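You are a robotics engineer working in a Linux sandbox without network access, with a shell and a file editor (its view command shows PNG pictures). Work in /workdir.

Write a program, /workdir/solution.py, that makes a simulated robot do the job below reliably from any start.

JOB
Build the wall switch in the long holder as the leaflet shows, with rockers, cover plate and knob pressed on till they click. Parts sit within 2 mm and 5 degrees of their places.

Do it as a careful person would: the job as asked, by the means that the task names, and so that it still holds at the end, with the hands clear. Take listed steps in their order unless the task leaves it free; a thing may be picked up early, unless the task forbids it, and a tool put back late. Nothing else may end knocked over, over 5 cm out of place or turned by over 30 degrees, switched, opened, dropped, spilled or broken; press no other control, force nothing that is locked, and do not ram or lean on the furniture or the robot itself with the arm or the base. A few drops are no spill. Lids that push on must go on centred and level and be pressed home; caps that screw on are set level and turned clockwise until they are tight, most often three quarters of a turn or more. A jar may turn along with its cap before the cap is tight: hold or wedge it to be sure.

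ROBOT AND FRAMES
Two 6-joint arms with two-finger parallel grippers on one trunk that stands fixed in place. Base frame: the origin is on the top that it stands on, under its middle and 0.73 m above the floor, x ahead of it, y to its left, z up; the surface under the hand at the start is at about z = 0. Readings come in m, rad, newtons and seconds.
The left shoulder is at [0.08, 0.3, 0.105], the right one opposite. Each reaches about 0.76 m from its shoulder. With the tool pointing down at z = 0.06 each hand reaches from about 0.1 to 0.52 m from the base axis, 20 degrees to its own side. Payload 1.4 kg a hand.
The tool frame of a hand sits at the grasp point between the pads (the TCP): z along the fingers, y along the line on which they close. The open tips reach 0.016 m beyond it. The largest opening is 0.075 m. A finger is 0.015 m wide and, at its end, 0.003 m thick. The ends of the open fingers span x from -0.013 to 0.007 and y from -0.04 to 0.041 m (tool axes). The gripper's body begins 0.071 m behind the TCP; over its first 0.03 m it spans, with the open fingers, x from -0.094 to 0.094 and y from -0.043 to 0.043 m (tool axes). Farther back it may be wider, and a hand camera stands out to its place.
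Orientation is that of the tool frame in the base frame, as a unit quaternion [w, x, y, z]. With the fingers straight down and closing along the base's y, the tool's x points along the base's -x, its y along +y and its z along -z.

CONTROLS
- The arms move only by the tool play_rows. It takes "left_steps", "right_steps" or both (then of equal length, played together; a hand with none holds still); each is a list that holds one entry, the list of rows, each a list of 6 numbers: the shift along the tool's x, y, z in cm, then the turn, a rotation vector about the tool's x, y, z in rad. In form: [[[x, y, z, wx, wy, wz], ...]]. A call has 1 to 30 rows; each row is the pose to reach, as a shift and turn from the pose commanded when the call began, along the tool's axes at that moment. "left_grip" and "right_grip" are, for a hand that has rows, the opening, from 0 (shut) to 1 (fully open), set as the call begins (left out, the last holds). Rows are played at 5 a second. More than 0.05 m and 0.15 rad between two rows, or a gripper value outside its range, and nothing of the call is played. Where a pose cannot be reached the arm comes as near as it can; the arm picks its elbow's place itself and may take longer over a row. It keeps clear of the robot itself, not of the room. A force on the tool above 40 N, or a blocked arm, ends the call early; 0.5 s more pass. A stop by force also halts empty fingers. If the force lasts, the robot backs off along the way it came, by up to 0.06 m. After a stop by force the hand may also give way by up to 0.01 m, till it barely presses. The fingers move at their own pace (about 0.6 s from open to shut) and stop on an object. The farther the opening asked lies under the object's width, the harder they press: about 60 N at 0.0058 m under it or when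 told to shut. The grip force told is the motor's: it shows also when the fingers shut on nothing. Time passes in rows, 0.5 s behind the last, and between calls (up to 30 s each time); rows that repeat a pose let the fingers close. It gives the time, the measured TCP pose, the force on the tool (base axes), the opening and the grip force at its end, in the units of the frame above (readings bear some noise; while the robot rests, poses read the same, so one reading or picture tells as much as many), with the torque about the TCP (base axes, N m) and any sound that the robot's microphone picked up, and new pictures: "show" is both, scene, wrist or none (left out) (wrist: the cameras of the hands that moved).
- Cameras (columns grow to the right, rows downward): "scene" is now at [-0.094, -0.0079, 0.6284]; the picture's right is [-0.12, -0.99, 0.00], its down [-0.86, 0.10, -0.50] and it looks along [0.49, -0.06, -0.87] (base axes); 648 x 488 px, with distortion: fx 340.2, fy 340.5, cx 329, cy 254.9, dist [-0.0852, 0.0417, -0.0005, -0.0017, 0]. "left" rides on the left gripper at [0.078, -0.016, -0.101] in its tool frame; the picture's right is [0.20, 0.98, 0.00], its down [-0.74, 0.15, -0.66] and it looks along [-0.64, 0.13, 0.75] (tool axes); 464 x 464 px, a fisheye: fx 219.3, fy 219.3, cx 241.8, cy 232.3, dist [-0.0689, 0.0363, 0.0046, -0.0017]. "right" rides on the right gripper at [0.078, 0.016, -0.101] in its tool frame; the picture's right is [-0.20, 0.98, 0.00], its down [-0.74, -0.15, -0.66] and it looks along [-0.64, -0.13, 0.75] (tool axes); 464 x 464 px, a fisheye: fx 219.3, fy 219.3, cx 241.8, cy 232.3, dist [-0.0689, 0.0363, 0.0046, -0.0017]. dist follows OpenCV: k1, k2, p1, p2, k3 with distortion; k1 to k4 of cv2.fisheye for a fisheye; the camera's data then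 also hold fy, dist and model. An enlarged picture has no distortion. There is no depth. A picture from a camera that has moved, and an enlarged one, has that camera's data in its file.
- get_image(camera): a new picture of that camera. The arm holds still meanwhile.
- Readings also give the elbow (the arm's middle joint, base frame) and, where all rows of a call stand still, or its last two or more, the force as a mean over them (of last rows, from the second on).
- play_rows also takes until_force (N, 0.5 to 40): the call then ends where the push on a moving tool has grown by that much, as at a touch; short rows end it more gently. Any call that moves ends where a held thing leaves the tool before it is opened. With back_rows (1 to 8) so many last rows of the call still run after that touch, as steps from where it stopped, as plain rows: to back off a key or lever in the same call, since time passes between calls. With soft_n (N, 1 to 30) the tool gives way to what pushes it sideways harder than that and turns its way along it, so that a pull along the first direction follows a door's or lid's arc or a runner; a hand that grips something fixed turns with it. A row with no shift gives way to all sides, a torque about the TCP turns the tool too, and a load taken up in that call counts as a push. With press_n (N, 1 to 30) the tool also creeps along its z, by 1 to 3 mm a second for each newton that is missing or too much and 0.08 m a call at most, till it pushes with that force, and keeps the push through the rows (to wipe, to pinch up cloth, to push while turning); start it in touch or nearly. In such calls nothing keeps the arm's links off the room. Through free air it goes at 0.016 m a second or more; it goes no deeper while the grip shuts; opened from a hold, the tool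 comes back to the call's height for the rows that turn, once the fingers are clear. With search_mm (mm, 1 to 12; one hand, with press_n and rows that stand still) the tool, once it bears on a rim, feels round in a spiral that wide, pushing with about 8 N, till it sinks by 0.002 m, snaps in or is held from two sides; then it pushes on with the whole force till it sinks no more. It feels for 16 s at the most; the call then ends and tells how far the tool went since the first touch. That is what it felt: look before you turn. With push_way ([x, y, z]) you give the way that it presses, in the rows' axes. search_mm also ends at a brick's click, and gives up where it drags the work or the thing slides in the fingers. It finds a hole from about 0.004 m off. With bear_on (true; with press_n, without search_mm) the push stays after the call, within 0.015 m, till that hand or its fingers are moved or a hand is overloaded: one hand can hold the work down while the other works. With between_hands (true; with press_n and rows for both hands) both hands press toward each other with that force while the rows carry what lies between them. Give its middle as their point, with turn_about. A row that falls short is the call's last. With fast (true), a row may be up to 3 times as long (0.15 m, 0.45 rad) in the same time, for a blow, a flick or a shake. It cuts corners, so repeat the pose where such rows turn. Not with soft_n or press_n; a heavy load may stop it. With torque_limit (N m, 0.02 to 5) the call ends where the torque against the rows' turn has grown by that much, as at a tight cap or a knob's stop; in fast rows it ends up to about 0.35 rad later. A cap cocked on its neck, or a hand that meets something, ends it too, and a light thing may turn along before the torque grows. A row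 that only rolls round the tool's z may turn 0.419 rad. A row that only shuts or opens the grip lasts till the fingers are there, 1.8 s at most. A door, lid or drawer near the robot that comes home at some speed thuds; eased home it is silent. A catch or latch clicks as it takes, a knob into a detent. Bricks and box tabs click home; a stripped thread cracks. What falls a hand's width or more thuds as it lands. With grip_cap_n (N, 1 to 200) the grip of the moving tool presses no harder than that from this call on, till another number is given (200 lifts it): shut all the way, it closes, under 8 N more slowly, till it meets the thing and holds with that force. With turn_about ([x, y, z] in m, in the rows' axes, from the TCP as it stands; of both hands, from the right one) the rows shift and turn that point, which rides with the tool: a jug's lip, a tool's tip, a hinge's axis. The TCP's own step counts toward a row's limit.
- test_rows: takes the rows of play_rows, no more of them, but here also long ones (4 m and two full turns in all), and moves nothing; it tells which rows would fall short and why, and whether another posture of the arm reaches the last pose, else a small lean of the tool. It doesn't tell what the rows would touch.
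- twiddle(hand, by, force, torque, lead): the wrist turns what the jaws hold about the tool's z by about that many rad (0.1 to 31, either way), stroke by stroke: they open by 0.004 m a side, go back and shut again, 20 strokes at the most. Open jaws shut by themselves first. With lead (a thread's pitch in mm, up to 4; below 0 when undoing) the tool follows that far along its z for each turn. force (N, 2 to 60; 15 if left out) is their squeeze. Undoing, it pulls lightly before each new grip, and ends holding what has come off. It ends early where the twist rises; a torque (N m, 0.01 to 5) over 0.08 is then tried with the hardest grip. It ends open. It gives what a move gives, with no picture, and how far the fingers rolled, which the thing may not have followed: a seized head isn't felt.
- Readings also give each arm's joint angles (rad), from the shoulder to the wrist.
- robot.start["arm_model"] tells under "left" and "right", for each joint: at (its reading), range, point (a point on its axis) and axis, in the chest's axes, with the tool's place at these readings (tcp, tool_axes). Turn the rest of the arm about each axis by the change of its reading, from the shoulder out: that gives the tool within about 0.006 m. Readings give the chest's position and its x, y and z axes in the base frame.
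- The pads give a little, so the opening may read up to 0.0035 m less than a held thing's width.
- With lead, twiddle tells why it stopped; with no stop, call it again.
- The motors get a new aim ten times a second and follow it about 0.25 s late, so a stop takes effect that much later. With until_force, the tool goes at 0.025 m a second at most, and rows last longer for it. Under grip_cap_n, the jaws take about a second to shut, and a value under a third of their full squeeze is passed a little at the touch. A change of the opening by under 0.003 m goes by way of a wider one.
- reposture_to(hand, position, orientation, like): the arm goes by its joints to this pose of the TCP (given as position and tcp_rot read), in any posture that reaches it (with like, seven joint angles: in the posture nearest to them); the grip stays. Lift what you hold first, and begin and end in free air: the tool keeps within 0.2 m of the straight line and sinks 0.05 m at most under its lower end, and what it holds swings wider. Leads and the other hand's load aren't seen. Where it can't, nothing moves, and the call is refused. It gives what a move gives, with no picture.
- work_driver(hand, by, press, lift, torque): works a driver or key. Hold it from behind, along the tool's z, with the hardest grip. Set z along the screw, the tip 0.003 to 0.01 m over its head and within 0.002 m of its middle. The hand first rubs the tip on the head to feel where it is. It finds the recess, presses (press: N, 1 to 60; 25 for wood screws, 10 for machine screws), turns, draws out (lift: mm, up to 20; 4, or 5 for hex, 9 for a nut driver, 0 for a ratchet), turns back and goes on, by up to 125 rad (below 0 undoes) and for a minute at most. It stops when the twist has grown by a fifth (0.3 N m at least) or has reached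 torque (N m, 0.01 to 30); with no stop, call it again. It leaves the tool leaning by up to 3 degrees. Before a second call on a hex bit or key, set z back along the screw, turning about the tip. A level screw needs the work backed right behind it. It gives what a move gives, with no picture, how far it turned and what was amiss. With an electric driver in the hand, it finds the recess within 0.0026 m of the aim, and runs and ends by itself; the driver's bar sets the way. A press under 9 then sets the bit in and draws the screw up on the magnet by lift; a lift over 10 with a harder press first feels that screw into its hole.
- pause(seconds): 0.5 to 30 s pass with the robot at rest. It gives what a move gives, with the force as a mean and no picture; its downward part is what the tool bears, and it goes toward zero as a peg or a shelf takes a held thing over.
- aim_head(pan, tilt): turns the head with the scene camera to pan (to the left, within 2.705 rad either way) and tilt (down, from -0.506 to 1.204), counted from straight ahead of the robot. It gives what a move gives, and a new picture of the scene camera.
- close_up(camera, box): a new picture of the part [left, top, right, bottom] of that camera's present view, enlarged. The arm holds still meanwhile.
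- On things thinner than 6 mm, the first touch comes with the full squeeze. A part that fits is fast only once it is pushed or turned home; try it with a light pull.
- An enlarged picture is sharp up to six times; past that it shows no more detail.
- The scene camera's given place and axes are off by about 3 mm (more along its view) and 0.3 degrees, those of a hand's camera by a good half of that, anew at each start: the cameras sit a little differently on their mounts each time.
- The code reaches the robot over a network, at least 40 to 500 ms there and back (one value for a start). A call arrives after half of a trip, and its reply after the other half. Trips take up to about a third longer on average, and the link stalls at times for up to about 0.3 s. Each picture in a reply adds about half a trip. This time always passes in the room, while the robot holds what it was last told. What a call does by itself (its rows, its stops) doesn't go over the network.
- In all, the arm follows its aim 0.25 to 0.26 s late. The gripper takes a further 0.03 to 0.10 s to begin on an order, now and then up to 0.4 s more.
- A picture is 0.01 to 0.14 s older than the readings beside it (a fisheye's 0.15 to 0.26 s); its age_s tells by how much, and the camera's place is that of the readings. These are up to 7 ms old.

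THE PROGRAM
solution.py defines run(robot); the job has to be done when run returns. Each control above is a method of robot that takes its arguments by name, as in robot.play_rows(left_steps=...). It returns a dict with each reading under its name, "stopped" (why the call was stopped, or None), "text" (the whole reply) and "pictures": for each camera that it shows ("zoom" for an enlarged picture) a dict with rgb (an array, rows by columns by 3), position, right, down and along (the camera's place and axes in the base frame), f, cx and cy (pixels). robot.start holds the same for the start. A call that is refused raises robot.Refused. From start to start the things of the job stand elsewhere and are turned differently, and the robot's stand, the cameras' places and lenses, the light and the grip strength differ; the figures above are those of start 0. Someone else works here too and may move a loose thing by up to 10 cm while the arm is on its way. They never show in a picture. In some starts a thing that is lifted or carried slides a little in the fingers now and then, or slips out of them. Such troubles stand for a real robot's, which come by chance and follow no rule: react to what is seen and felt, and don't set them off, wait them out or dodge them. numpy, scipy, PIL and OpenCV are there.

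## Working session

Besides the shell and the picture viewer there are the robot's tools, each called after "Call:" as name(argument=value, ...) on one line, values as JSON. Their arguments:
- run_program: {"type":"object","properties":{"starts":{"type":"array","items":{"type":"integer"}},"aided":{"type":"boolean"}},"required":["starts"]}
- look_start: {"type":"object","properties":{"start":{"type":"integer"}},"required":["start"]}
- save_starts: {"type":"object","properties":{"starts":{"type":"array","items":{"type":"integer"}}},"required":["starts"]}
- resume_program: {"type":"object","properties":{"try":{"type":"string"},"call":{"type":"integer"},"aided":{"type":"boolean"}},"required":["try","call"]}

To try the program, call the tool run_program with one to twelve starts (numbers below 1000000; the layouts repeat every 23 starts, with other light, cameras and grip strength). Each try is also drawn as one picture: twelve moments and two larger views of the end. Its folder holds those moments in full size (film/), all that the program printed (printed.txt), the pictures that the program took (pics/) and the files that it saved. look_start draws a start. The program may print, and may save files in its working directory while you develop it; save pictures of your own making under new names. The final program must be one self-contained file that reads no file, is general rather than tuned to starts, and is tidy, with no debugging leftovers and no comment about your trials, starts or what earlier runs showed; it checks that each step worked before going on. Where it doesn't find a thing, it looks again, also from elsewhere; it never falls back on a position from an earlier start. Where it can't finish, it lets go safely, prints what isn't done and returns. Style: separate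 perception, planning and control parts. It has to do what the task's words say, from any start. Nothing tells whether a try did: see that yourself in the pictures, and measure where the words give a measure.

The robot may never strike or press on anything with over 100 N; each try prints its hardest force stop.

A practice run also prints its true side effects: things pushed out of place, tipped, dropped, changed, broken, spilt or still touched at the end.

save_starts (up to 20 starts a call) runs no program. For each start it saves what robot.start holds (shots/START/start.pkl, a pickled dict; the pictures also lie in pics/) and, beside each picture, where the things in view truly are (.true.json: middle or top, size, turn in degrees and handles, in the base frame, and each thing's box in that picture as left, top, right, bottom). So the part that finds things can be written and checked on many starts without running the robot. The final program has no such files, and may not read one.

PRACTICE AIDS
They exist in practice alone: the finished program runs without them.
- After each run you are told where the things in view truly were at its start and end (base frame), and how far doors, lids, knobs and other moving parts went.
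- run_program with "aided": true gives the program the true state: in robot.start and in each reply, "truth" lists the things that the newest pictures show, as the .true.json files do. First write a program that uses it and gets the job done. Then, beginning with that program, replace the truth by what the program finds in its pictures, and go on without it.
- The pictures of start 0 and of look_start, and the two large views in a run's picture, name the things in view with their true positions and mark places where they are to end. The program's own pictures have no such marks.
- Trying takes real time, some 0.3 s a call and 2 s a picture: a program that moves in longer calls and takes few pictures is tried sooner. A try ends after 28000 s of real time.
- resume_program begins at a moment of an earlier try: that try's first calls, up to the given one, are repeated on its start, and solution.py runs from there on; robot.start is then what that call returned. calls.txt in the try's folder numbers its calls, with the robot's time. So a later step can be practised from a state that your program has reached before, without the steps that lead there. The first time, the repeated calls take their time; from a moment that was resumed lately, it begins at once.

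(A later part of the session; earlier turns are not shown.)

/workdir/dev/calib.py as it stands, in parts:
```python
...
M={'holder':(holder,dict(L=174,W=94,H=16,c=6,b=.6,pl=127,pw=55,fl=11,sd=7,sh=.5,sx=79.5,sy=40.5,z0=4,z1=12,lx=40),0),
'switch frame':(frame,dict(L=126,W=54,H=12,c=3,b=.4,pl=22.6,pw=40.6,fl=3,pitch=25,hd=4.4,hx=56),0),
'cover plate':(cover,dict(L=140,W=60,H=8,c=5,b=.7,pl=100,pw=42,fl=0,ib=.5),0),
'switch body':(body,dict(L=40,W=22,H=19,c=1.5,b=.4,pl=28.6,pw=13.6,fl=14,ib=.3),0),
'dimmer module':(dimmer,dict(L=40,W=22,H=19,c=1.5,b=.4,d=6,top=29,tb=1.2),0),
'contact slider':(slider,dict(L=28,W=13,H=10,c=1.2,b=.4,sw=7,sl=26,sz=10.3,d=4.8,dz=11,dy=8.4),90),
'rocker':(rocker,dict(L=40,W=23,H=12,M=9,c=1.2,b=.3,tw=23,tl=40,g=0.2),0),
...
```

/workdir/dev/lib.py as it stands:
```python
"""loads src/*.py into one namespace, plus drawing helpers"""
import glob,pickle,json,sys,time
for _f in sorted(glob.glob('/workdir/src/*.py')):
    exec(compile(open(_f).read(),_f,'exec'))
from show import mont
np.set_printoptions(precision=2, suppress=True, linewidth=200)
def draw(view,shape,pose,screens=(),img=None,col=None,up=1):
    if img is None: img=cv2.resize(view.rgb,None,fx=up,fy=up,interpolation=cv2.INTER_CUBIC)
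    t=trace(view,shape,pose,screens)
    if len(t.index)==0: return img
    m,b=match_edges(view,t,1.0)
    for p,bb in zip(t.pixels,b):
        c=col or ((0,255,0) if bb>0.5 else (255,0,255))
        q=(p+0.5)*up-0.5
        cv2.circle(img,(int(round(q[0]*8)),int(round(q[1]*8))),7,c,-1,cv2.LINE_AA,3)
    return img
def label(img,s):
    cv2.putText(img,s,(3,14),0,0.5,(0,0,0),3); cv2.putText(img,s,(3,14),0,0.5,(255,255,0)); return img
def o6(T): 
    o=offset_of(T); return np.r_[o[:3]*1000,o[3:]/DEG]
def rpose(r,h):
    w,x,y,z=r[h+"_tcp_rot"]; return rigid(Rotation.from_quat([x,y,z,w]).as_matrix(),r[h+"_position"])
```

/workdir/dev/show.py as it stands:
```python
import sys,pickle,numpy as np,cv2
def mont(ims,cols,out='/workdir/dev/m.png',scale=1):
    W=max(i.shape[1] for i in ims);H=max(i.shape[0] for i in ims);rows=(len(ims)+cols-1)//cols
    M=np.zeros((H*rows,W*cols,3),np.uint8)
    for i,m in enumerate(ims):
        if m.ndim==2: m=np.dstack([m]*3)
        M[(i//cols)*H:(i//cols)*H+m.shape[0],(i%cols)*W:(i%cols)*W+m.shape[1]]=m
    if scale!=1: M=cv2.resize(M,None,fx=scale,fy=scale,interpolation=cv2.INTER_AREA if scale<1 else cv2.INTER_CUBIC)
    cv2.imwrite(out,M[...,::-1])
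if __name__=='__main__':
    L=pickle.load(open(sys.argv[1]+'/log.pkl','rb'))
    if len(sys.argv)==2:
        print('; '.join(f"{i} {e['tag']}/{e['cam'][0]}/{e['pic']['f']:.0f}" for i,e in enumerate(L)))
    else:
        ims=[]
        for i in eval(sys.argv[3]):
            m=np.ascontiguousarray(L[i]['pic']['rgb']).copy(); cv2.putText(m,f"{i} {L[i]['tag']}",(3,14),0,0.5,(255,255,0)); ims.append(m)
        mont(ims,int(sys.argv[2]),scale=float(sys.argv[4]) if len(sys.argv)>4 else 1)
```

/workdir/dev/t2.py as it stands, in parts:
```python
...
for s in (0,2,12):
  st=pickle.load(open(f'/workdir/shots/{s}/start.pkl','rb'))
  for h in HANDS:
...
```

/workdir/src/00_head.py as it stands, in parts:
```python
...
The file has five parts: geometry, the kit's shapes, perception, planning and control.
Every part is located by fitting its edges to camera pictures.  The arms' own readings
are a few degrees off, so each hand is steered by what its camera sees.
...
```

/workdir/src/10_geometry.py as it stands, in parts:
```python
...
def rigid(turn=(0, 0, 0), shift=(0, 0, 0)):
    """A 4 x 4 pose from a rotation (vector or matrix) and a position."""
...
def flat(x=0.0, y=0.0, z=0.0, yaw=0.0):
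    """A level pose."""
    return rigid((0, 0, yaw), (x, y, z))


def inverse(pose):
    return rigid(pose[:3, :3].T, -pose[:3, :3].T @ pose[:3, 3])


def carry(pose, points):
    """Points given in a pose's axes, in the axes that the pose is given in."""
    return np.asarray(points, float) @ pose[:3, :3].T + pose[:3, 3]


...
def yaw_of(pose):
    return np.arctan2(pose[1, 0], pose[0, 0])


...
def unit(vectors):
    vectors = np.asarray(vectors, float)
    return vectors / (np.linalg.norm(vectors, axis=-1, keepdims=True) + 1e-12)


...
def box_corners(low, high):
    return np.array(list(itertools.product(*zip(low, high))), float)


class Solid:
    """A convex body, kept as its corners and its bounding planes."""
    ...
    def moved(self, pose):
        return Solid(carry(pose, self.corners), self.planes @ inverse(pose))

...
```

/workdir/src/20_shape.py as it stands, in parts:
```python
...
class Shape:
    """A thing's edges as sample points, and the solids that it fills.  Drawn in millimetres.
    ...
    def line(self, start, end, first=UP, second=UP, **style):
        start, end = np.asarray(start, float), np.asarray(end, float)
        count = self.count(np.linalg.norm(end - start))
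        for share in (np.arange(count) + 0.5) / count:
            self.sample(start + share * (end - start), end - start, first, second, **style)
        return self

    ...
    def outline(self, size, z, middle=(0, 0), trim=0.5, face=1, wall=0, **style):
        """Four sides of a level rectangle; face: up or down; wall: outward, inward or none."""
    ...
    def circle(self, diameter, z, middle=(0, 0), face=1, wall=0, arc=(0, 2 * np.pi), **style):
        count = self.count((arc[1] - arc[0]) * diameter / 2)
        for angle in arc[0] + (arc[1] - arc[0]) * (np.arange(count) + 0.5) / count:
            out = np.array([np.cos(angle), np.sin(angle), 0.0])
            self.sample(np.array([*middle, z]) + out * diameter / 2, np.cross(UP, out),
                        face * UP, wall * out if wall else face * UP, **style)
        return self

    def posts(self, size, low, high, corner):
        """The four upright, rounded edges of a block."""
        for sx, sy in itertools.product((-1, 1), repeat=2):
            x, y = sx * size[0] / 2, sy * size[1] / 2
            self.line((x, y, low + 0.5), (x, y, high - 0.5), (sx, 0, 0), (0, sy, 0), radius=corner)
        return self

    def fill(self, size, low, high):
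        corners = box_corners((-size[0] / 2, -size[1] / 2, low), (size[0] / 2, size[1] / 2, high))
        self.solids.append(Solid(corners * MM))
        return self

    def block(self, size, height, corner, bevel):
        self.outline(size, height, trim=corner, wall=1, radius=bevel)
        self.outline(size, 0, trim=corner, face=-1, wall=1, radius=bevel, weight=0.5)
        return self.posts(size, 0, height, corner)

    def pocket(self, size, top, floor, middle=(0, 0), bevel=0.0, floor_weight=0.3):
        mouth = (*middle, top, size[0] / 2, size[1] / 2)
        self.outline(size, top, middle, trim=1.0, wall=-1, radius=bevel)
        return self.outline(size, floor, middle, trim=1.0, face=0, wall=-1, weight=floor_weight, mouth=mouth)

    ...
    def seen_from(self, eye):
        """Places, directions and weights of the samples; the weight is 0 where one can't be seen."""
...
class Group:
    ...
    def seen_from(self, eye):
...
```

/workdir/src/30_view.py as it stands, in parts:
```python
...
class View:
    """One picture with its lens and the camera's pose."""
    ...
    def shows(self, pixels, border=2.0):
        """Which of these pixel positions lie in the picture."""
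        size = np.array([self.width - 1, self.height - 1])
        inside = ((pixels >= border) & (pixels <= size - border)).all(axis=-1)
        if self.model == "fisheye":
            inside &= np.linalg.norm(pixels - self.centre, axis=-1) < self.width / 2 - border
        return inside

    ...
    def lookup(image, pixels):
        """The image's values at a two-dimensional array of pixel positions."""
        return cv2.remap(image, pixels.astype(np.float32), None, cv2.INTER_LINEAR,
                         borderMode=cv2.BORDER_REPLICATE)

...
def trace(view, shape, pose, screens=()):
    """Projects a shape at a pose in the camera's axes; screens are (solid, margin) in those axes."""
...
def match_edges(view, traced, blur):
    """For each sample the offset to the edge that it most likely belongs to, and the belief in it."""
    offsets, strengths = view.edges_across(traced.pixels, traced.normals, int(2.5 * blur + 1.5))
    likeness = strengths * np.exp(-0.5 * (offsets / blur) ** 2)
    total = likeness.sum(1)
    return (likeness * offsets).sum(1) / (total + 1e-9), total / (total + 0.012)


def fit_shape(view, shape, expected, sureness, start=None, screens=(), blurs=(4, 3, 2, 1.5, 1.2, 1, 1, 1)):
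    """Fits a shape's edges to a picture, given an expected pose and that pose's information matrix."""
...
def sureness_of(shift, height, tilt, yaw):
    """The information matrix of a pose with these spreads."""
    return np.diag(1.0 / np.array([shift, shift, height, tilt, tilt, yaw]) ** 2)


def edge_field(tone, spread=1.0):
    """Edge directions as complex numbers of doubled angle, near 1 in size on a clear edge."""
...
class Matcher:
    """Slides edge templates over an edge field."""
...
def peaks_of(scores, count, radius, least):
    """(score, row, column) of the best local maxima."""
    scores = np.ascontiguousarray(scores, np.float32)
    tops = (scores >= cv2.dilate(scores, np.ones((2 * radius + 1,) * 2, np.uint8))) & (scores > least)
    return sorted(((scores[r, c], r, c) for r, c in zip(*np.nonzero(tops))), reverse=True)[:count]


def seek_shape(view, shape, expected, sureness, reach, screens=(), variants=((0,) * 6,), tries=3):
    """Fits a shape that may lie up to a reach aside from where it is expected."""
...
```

```bash
cd /workdir; cat > src/25_kit.py <<'EOF'
BAY_PITCH = 25.0


def holder_shape():
    size, top = (174.9, 95.1), 15.7
    shape = Shape(2.5).block(size, top, 5.6, 0.2).fill(size, 0, top - 5)
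    shape.pocket((127.3, 54.9), top, 11.5)
    for sx, sy in itertools.product((-1, 1), repeat=2):
        shape.circle(6.8, top + 0.5, (sx * 79.6, sy * 40.6), weight=0.5)
    front = (0, -1, 0)
    label = [(x, -47.6, z) for x, z in ((-40.1, 3.2), (40.1, 3.2), (40.1, 11.9), (-40.1, 11.9))]
    for start, end in zip(label, label[1:] + label[:1]):
        shape.line(start, end, front, front, weight=0.5)
    return shape


def frame_shape():
    shape = Shape(2.0).block((126, 54), 12, 3.3, 0.2).fill((126, 54), 0, 12)
    for bay in range(4):
        shape.pocket((22.75, 40.75), 12, 3, ((bay - 1.5) * BAY_PITCH, 0), floor_weight=0.15)
    for side in (-1, 1):
        shape.circle(4.2, 12, (side * 56, 0))
    return shape


def body_shape():
    shape = Shape(1.0).block((22, 40), 19, 1.5, 0.4).fill((22, 40), 0, 19)
    return shape.pocket((13.8, 28.8), 19, 14, bevel=0.45)


def dimmer_shape():
    shape = Shape(1.0).block((22, 40), 19, 1.5, 0.4).fill((22, 40), 0, 19).fill((6, 6), 19, 29)
    return shape.posts((5.9, 5.9), 19, 27.5, 2.95).circle(5.9, 28.8, wall=1, radius=1.4, weight=0.5)


def slider_shape():
    shape = Shape(0.8).block((12.9, 28), 10.4, 0.8, 0.25).fill((13, 28), 0, 10.6)
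    shape.outline((6.9, 26.1), 10.5)
    for side in (-1, 1):
        shape.circle(4.9, 11, (0, side * 8.45), weight=0.5)
    return shape


def rocker_shape():
    size, half_x, half_y, crest, dip = (23.2, 40), 11.3, 19.75, 12.45, 9.25
    shape = Shape(1.0).posts(size, 0, 8, 1.0).fill(size, 0, 12)
    shape.outline(size, 0, trim=1, face=-1, wall=1, radius=0.4, weight=0.5)
    shape.line((-half_x, 0, dip), (half_x, 0, dip), weight=0.6)
    for sy in (-1, 1):
        slope = (0, sy * (dip - crest), half_y)
        shape.line((-half_x, sy * half_y, crest), (half_x, sy * half_y, crest), slope, (0, sy, 0), radius=0.2)
        for sx in (-1, 1):
            shape.line((sx * half_x, 0, dip), (sx * half_x, sy * half_y, crest), slope, (sx, 0, 0), radius=0.2)
    return shape


def cover_shape():
    shape = Shape(2.0).block((140, 60), 7.5, 5.3, 0.6).fill((140, 60), 0, 7.5)
    return shape.pocket((100.1, 41.9), 7.5, 0.3, bevel=0.4)


def knob_shape():
    shape = Shape(0.8).posts((21, 21), 0, 11, 10.5).fill((20, 20), 0, 15)
    shape.circle(21.2, 12.0, wall=1, radius=1.0).circle(15.0, 15.3)
    return shape.circle(20.7, 0, face=-1, wall=1, radius=0.3, weight=0.7)


def leaflet_shape():
    """The leaning board with its grid of steps; the origin is the middle of its lower edge."""
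    lean = rigid((60 * DEG, 0, 0), (0, 0, 3))
    face = lean[:3, 2]
    shape = Shape(8.0)
    upright = [((x, 0), (x, 302)) for x in (-210, 210)] + [((x, 9), (x, 271)) for x in (-201, -67, 67, 201)]
    level = [((-210, y), (210, y)) for y in (0, 302)] + [((-201, y), (201, y)) for y in (95.5, 183, 271)]
    for start, end in upright + level:
        shape.line(carry(lean, (*start, 0)), carry(lean, (*end, 0)), face, face)
    profile = ((-3, 0), (-3, 6), (148, 266), (156, 266), (190, 0))
    shape.solids.append(Solid(np.array([(x, y, z) for x in (-210, 210) for y, z in profile]) * MM))
    return shape


@dataclass(frozen=True, eq=False)
class Kind:
    """A kind of part.  Its origin is the middle of its underside and it is gripped across its y."""
    name: str
    shape: Shape
    size_mm: tuple
    face_mm: float          # height of the top face
    patch_mm: tuple         # (x from, x to, y from, y to): where, mirrored, the top shows its colour
    tips_mm: float = 0.0    # how high above its underside the fingertips end
    entry_mm: float = 0.0   # how far above its seat it first meets what guides it
    clicks: bool = False
    round: bool = False

    @property
    def size(self):
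        return np.array(self.size_mm) * MM

    @property
    def radius(self):
        return np.hypot(*self.size[:2]) / 2

    @property
    def corners(self):
        return box_corners(self.size * (-0.5, -0.5, 0), self.size * (0.5, 0.5, 1))


HOLDER = Kind("holder", holder_shape(), (175, 95, 16), 15.7, (0, 70, 32, 44))
FRAME = Kind("switch frame", frame_shape(), (126, 54, 12), 12, (0, 58, 22, 25.5), 5.5, 4.5)
BODY = Kind("switch body", body_shape(), (22, 40, 19), 19, (0, 9, 16, 18.5), 10.5, 9)
DIMMER = Kind("dimmer module", dimmer_shape(), (22, 40, 29), 19, (0, 9, 10, 18), 10.5, 9)
SLIDER = Kind("contact slider", slider_shape(), (13, 28, 11), 10.4, (0, 2, 0, 4.5), 4.0, 5)
RED_ROCKER = Kind("red rocker", rocker_shape(), (23.2, 40, 12.4), 11, (0, 9, 3, 17), 3.0, 5.5, True)
WHITE_ROCKER = Kind("white rocker", RED_ROCKER.shape, (23.2, 40, 12.4), 11, (0, 9, 3, 17), 3.0, 5.5, True)
COVER = Kind("cover plate", cover_shape(), (140, 60, 7.5), 7.5, (53, 66, 0, 26), 1.3, 22, True)
KNOB = Kind("dimmer knob", knob_shape(), (21, 20.5, 15.3), 14, (0, 3, 0, 3), 4.5, 9, True, True)
LEAFLET = leaflet_shape()
EOF
cat > src/40_detect.py <<'EOF'
@dataclass
class Sighting:
    """A part found lying on the bench."""
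    kind: Kind
    pose: np.ndarray
    support: float


LYING = sureness_of(10 * MM, 0.01 * MM, 0.01 * DEG, 10 * DEG)


def colour_at(view, pose, patch_mm, height_mm):
    """Median colour of a level patch, mirrored into all four quarters of a part posed in the camera's axes."""
    xs, ys = (np.outer((-1, 1), np.linspace(*patch_mm[k:k + 2], 4)).ravel() for k in (0, 2))
    points = np.array([(x, y, height_mm) for x in xs for y in ys]) * MM
    return np.median(view.lookup(view.tone, view.pixels(carry(pose, points))[None])[0], axis=0) + 4


def colour_fits(view, kind, pose):
    return True


class TopView:
    """A picture redrawn as seen from straight above, in which top faces keep their outlines."""

    HEIGHT = 13 * MM

    def __init__(self, view, middle, half, cell):
        self.view, self.cell = view, cell
        ticks = np.arange(-half, half, cell)
        grid = np.stack(np.meshgrid(middle[0] + ticks, middle[1] + ticks), axis=-1)
        pixels = view.pixels(carry(inverse(view.pose), np.insert(grid, 2, self.HEIGHT, axis=2)))
        shown = view.shows(pixels)
        x, y, width, height = cv2.boundingRect(shown.astype(np.uint8))
        crop = np.s_[y:y + max(height, 2), x:x + max(width, 2)]
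        self.grid, self.shown = grid[crop], shown[crop]
        per_cell = cell * view.focal[0] / np.linalg.norm(view.pose[:3, 3] - (*middle[:2], 0))
        tone = view.lookup(cv2.GaussianBlur(view.tone, (0, 0), max(0.3, 0.45 * per_cell)), pixels[crop])
        self.matcher = Matcher(edge_field(tone, 0.8) * self.shown, 24)

    def guesses(self, kind, count, least):
        """Level poses at which a kind's top face may lie, the likeliest first."""
        eye, face = self.view.pose[:3, 3], kind.face_mm * MM
        places, directions, weights = kind.shape.seen_from(100 * UP)
        top = (weights > 0.2) & (np.abs(places[:, 2] - face) < 3.5 * MM)
        growth = (eye[2] - self.HEIGHT) / (eye[2] - face)
        yaws = [0.0] if kind.round else np.arange(0, np.pi, 2.2 * self.cell / kind.radius)
        rows, columns = self.shown.shape
        best, best_yaw = np.zeros((rows, columns), np.float32), np.zeros((rows, columns))
        for yaw in yaws:
            turn = flat(yaw=yaw)[:2, :2].T
            scores = self.matcher.scores(places[top, :2] @ turn * growth / self.cell,
                                         unit(directions[top, 1::-1] * (1, -1)) @ turn, weights[top])
            better = scores[:rows, :columns] > best
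            best[better], best_yaw[better] = scores[:rows, :columns][better], yaw
        return [flat(*(eye[:2] + (self.grid[r, c] - eye[:2]) / growth), 0, best_yaw[r, c])
                for _, r, c in peaks_of(best * self.shown, count, 2, least)]


def find_parts(view, kinds, middle, half, screens=(), least=0.7):
    """The parts of these kinds that a picture shows standing on the bench within a square."""
    to_camera = inverse(view.pose)
    tops, found = {}, []
    for kind in kinds:
        cell = 2 * MM if kind.radius > 50 * MM else 0.9 * MM
        if cell not in tops:
            tops[cell] = TopView(view, middle, half, cell)
        guesses = [to_camera @ guess for guess in tops[cell].guesses(kind, 24, 0.07)]
        for guess in [guess for guess in guesses if colour_fits(view, kind, guess)][:8]:
            blur = max(1.5, 1.2 * cell * view.focal[0] / np.linalg.norm(guess[:3, 3]))
            fit = fit_shape(view, kind.shape, guess, LYING, screens=screens, blurs=np.geomspace(blur, 0.9, 6))
            if fit.support > least and fit.share > 0.75 and colour_fits(view, kind, fit.pose):
                pose = view.pose @ fit.pose
                found.append(Sighting(kind, flat(*pose[:2, 3], 0, yaw_of(pose)), fit.support * fit.share ** 0.3))
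    return distinct(found)


def distinct(sightings):
    """Of sightings that claim the same spot, keeps the best."""
    kept = []
    for sighting in sorted(sightings, key=lambda s: -s.support - 4 * s.kind.radius):
        if not any((np.abs(carry(inverse(a.pose), b.pose[:3, 3])[:2]) < a.kind.size[:2] / 2 + 3 * MM).all()
                   for other in kept for a, b in ((other, sighting), (sighting, other))):
            kept.append(sighting)
    return kept
EOF
cd dev; cat > t3.py <<'EOF'
from lib import *
NAMES={k.name:k for k in (FRAME,BODY,DIMMER,SLIDER,RED_ROCKER,WHITE_ROCKER,COVER,KNOB)}
out={};ims=[]
for s in range(23):
    st=pickle.load(open(f'/workdir/shots/{s}/start.pkl','rb')); v=View(st['pictures']['scene']); t0=time.time()
    f=find_parts(v,[HOLDER],(0.3,0),0.4,least=0.45)
    H=f[0].pose
    if H[0,1]<0: H=H@flat(yaw=np.pi)
    e=inverse(v.pose)@H@flat(0.07,0.2)
    l=seek_shape(v,LEAFLET,e,sureness_of(.1,1e-5,1e-4,.3),0.07,variants=[(0,y,0,0,0,a*DEG) for a in range(-10,11,2) for y in(-.04,0,.04)],tries=6)
    Lf=v.pose@l.pose; th={}
    for g in glob.glob(f'/workdir/shots/{s}/pics/*.true.json'):
        for t in json.load(open(g))['things']: th[(t['name'],tuple(t['centre']))]=t
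    print(s,[round(x.support,2) for x in f],o6(H)[[0,1,5]],'leaf %.2f'%l.support,'holder in leaf',o6(inverse(Lf)@H)[[0,1,5]],'decks',[ (carry(inverse(Lf),t['centre'])[:2]*1000).round().tolist() for t in th.values() if t['name']=='contact deck'][:1],'%.1fs'%(time.time()-t0))
    out[s]=dict(holder=H,leaf=Lf,parts=[(t['name'],flat(*t['centre'][:2],0,(t['yaw']+90*(t['name']=='contact slider'))*DEG)) for t in th.values() if t['name'] in NAMES])
pickle.dump(out,open('layouts.pkl','wb'))
st=pickle.load(open(f'/workdir/shots/10/start.pkl','rb')); 
U,V=np.meshgrid(np.arange(-600,1000),np.arange(400,-600,-1)); m=0
for s in (10,16):
    v=View(pickle.load(open(f'/workdir/shots/{s}/start.pkl','rb'))['pictures']['scene']); m=m+View.lookup(v.rgb,v.pixels(carry(inverse(v.pose)@out[s]['leaf'],np.dstack([U,V,0*U])*MM)))//2
for k in range(0,1600,100): cv2.line(m,(k,0),(k,999),(90,90,90)); cv2.putText(m,str(k-600),(k,12),0,.4,(255,255,0))
for k in range(0,1000,100): cv2.line(m,(0,k),(1599,k),(90,90,90)); cv2.putText(m,str(400-k),(0,k),0,.4,(255,255,0))
for s,o in out.items():
    px=lambda p:tuple(int(a) for a in carry(inverse(o['leaf']),p)[:2]*(1000,-1000)+(600,400))
    for n,P in o['parts']: cv2.circle(m,px(P[:3,3]),3,(255,0,255) if n in('switch frame','cover plate') else (255,0,0),-1)
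    for y in(.3,-.3): cv2.putText(m,str(s),px((.06,y,0)),0,.4,(0,0,255))
mont([m],1)
EOF
python3 t3.py
```

```text
0 [np.float64(0.83), np.float64(0.46)] [320.41  -2.86 -90.3 ] leaf 0.60 holder in leaf [ -67.62 -210.47    1.77] decks [[397.0, -144.0]] 0.6s
1 [np.float64(0.77), np.float64(0.55)] [312.78  90.06 -90.09] leaf 0.66 holder in leaf [ -37.08 -188.     -6.38] decks [[426.0, -182.0]] 0.6s
2 [np.float64(0.81), np.float64(0.76)] [ 302.   -133.08  -44.95] leaf 0.41 holder in leaf [-108.92 -197.12    4.94] decks [[356.0, -201.0]] 0.6s
3 [np.float64(0.77), np.float64(0.57)] [312.18  -3.57 -90.04] leaf 0.64 holder in leaf [ -66.8  -174.58   -2.7 ] decks [[402.0, -138.0]] 0.6s
4 [np.float64(0.68), np.float64(0.59)] [319.26  49.09 -90.34] leaf 0.42 holder in leaf [ -38.57 -184.22   -3.41] decks [[433.0, -159.0]] 0.6s
5 [np.float64(0.9), np.float64(0.64)] [315.52 190.52 -90.35] leaf 0.48 holder in leaf [ -87.52 -206.31    1.18] decks [[371.0, -140.0]] 0.6s
6 [np.float64(0.81), np.float64(0.59)] [305.93  96.63 -89.7 ] leaf 0.70 holder in leaf [ -76.2  -168.14   -3.13] decks [[393.0, -132.0]] 0.6s
7 [np.float64(0.81), np.float64(0.54)] [316.11   1.21 -90.1 ] leaf 0.74 holder in leaf [ -83.1  -204.97   -2.24] decks [[390.0, -169.0]] 0.6s
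8 [np.float64(0.69), np.float64(0.55), np.float64(0.54)] [ 322.2  -109.01  -89.77] leaf 0.55 holder in leaf [ -51.49 -194.71   -2.13] decks [[411.0, -166.0]] 0.6s
9 [np.float64(0.75), np.float64(0.46)] [319.46 141.53 -89.79] leaf 0.45 holder in leaf [-120.34 -204.67    0.66] decks [[341.0, -150.0]] 0.6s
10 [np.float64(0.71), np.float64(0.56)] [ 318.39 -105.57  -90.48] leaf 0.54 holder in leaf [-110.98 -204.79   -1.76] decks [[354.0, -164.0]] 0.6s
11 [np.float64(0.67), np.float64(0.46)] [ 317.89 -104.38  -90.2 ] leaf 0.68 holder in leaf [ -60.19 -200.74    2.86] decks [[402.0, -124.0]] 0.6s
12 [np.float64(0.8), np.float64(0.62)] [ 227.63 -131.74  -44.88] leaf 0.71 holder in leaf [ -92.15 -174.28   -6.48] decks [[366.0, -270.0]] 0.7s
13 [np.float64(0.78), np.float64(0.68)] [308.5   96.38 -89.77] leaf 0.41 holder in leaf [ -20.14 -142.41    3.16] decks [[442.0, -57.0]] 0.6s
14 [np.float64(0.66), np.float64(0.58)] [308.64  -7.05 -89.97] leaf 0.48 holder in leaf [ -85.94 -190.64   -2.11] decks [[379.0, -147.0]] 0.6s
15 [np.float64(0.63), np.float64(0.48)] [544.14  63.41 -90.26] leaf 0.32 holder in leaf [ -43.39 -264.45    2.21] decks [[297.0, -424.0]] 0.6s
16 [np.float64(0.72), np.float64(0.63)] [309.2  190.03 -89.96] leaf 0.70 holder in leaf [ -53.24 -172.99   -0.1 ] decks [[407.0, -113.0]] 0.6s
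17 [np.float64(0.74), np.float64(0.61), np.float64(0.55)] [319.31 142.58 -90.04] leaf 0.65 holder in leaf [ -45.08 -183.89   -3.23] decks [[420.0, -159.0]] 0.6s
18 [np.float64(0.68), np.float64(0.56)] [313.54  -0.63 -90.16] leaf 0.64 holder in leaf [ -31.08 -182.55   -1.46] decks [[439.0, -137.0]] 0.6s
19 [np.float64(0.72)] [316.75 198.63 -90.01] leaf 0.35 holder in leaf [ -76.91 -202.     -4.91] decks [[395.0, -189.0]] 0.5s
20 [np.float64(0.7), np.float64(0.56)] [314.51  96.59 -90.06] leaf 0.74 holder in leaf [ -90.87 -183.87   -1.95] decks [[377.0, -144.0]] 0.5s
21 [np.float64(0.85), np.float64(0.51), np.float64(0.49)] [314.37 -99.19 -90.17] leaf 0.73 holder in leaf [ -39.33 -152.98   -4.78] decks [[434.0, -135.0]] 0.5s
22 [np.float64(0.78), np.float64(0.62)] [314.43 149.91 -90.12] leaf 0.45 holder in leaf [-120.57 -174.9    -1.72] decks [[351.0, -132.0]] 0.6s
```

View /workdir/dev/m.png

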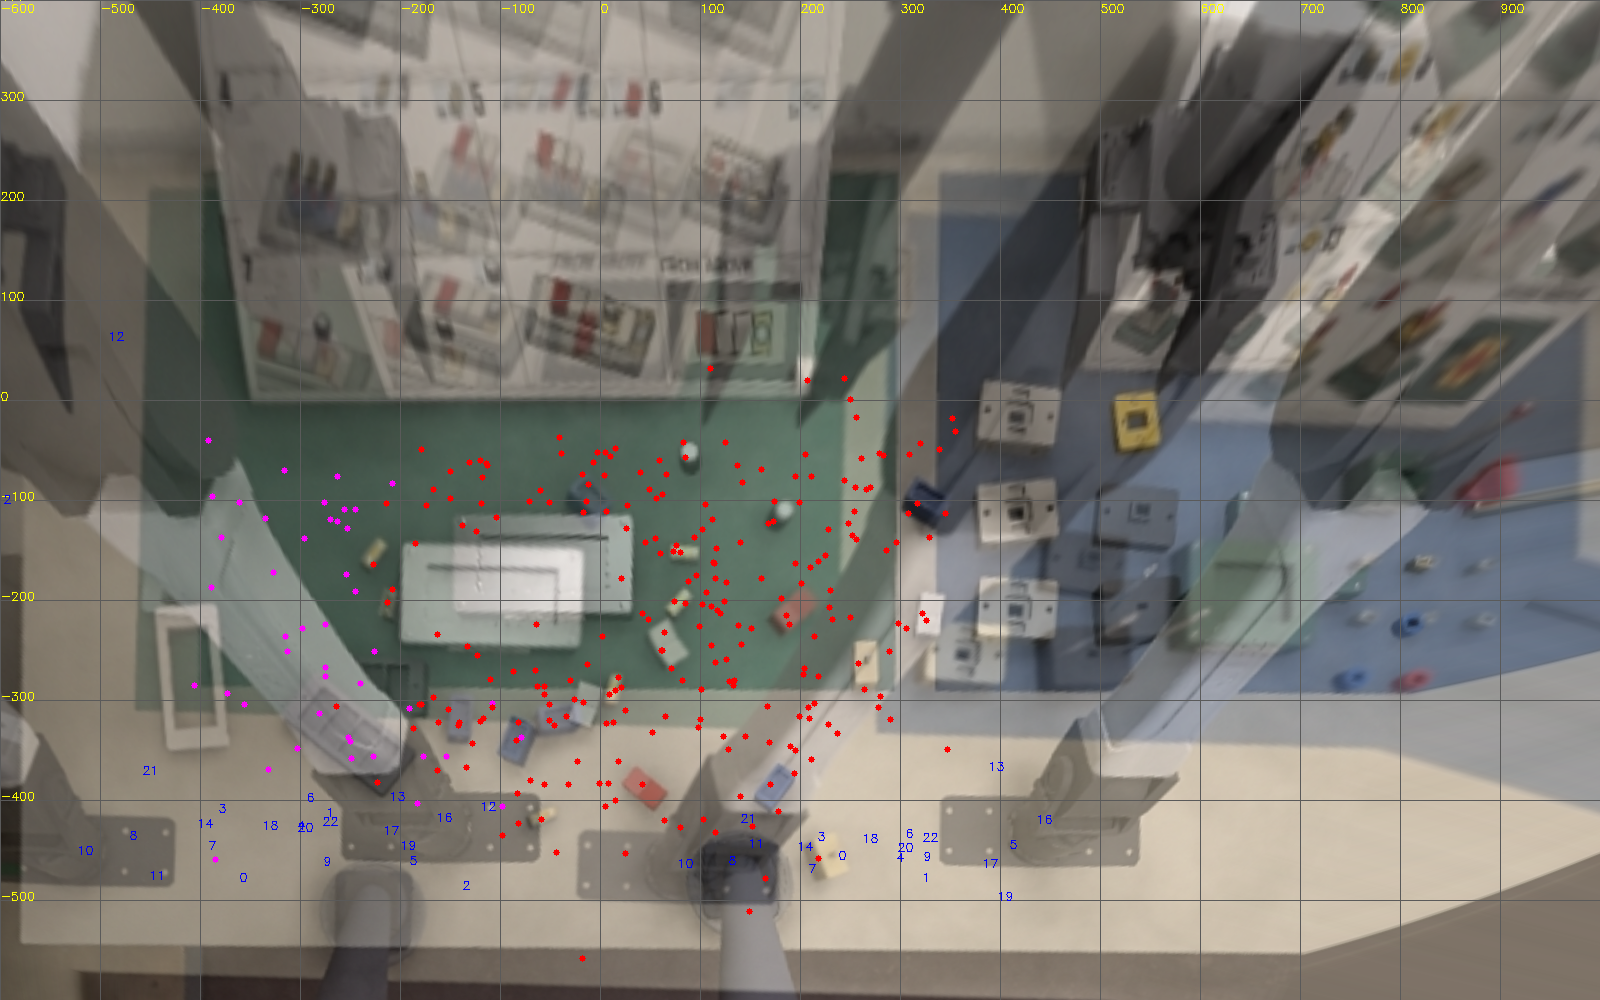

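```bash
cd /workdir; cat > src/27_hand.py <<'EOF'
TIP = 16 * MM
WIDEST = 75 * MM
FINGER_FRONT = 7.3
# Along a finger, in millimetres of the tool's axes: z, x of its slanted back, its thickness.
FINGER_PROFILE = ((16, -5, 2.6), (0, -20, 6.5), (-25, -40, 15), (-43, -60, 24), (-56, -94, 30), (-72, -94, 30))


def finger_sections(opening, side):
    """The four corners of each cross-section of one finger, in the tool's axes."""
    return np.array([[(x, side * (opening / MM / 2 + out), z) for x in (FINGER_FRONT, back) for out in (0, thick)]
                     for z, back, thick in FINGER_PROFILE]) * MM


FINGER_SOLIDS = {side: [Solid(finger_sections(0, side)[rows].reshape(-1, 3)) for rows in ([0, 1], [1, 2, 3], [3, 4, 5])]
                 for side in (-1, 1)}
PALM = Solid(box_corners((-94, -55, -110), (10, 55, -66)) * MM)


def hand_solids(opening):
    return [PALM] + [solid.moved(flat(y=side * opening / 2))
                     for side, solids in FINGER_SOLIDS.items() for solid in solids]
EOF
cd dev; cat > calibf.py <<'EOF'
from calib import *
import calib as C
def fingers(p,w):
    s=Shape(0.6)
    for k in(-1,1):
        y=lambda o:k*(w/2+o); F=7.3; out=(0,k,0); inn=(0,-k,0)
        s.line((F,y(0.5),16),(F,y(2.0),16),(1,0,0),(0,0,1),radius=1.5,weight=4)
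        s.line((F,y(p['t0']),14),(F,y(p['t1']),0),(1,0,0),out)
        s.line((F,y(p['t2']),-8),(F,y(p['t3']),-22),(1,0,0),(0,k,0.3),weight=.5)
        s.line((5,y(p['i0']),16),(-3,y(p['i1']),16),(0,0,1),inn)
        s.line((-8,y(p['i2']),13),(-26,y(p['i3']),-7),(-1,0,1),inn,weight=.5)
    return s
if __name__=='__main__':
    from scipy.optimize import least_squares
    L=pickle.load(open('/workdir/runs/006_start0/log.pkl','rb'))
    p=dict(t0=2.8,t1=5,t2=7.5,t3=13,i0=0,i1=0,i2=0,i3=0); keys=list(p)
    obs=[(View(L[i]['pic']),L[i]['read']['right_grip_width']*1000) for i in(68,69,70)]
    P0=inverse(obs[0][0].pose)@rpose(L[68]['read'],'right'); x=np.r_[[p[k] for k in keys],0.3,1.35,0]
    def un(x): return dict(zip(keys,x)),P0@flat(*x[-3:]*MM)
    for blur in (4,3,3,2,2,1.5,1,1,1):
        p,P=un(x); D=[]
        for v,w in obs:
            t=trace(v,fingers(p,w),P); m,b=match_edges(v,t,blur); D.append((t,t.pixels+m[:,None]*t.normals,np.sqrt(b*t.weights)))
        def res(x):
            p,P=un(x); return np.concatenate([((v.pixels(carry(P,fingers(p,w).seen_from(inverse(P)[:3,3])[0][t.index]))-q)*t.normals).sum(1)*sw for (v,w),(t,q,sw) in zip(obs,D)])
        r=least_squares(res,x); x=r.x
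    print(dict(zip(keys+['x','y','z'],x.round(2).tolist())),np.std(r.fun),[w for v,w in obs]); p,P=un(x)
    ims=[draw(v,fingers(p,w),P) for v,w in obs]
    E={h:[] for h in HANDS}
    for s in range(23):
        st=pickle.load(open(f'/workdir/shots/{s}/start.pkl','rb'))
        for h in HANDS:
            v=View(st['pictures'][h]); P0=inverse(v.pose)@rpose(st,h)
            f=seek_shape(v,fingers(p,st[h+'_grip_width']*1000),P0,sureness_of(.003,.003,.15*DEG,.15*DEG),0.005)
            E[h].append([*inverse(P0)[:3,3]*1000,*inverse(f.pose)[:3,3]*1000,*o6(inverse(P0)@f.pose)[:3],f.support])
    for h in HANDS: print(h,np.median(E[h],0),np.std(E[h],0))
    mont(ims,3)
EOF
python3 calibf.py
```

```text
{'t0': 3.13, 't1': 5.59, 't2': 6.46, 't3': 11.66, 'i0': 0.23, 'i1': 0.24, 'i2': 0.24, 'i3': 0.77, 'x': 0.48, 'y': 0.8, 'z': 0.77} 0.4589114443355076 [75.2, 40.0, 19.900000000000002]
left [  78.    -16.43 -101.41   78.96  -16.71 -100.79   -1.29    0.11   -0.62    0.99] [0.69 0.77 0.22 1.3  0.88 1.61 1.46 0.89 1.67 0.02]
right [  77.65   15.87 -101.24   78.12   16.46 -100.74   -0.83   -0.72   -0.45    0.95] [1.14 0.93 0.18 1.62 0.84 1.44 1.94 0.94 1.41 0.05]
```

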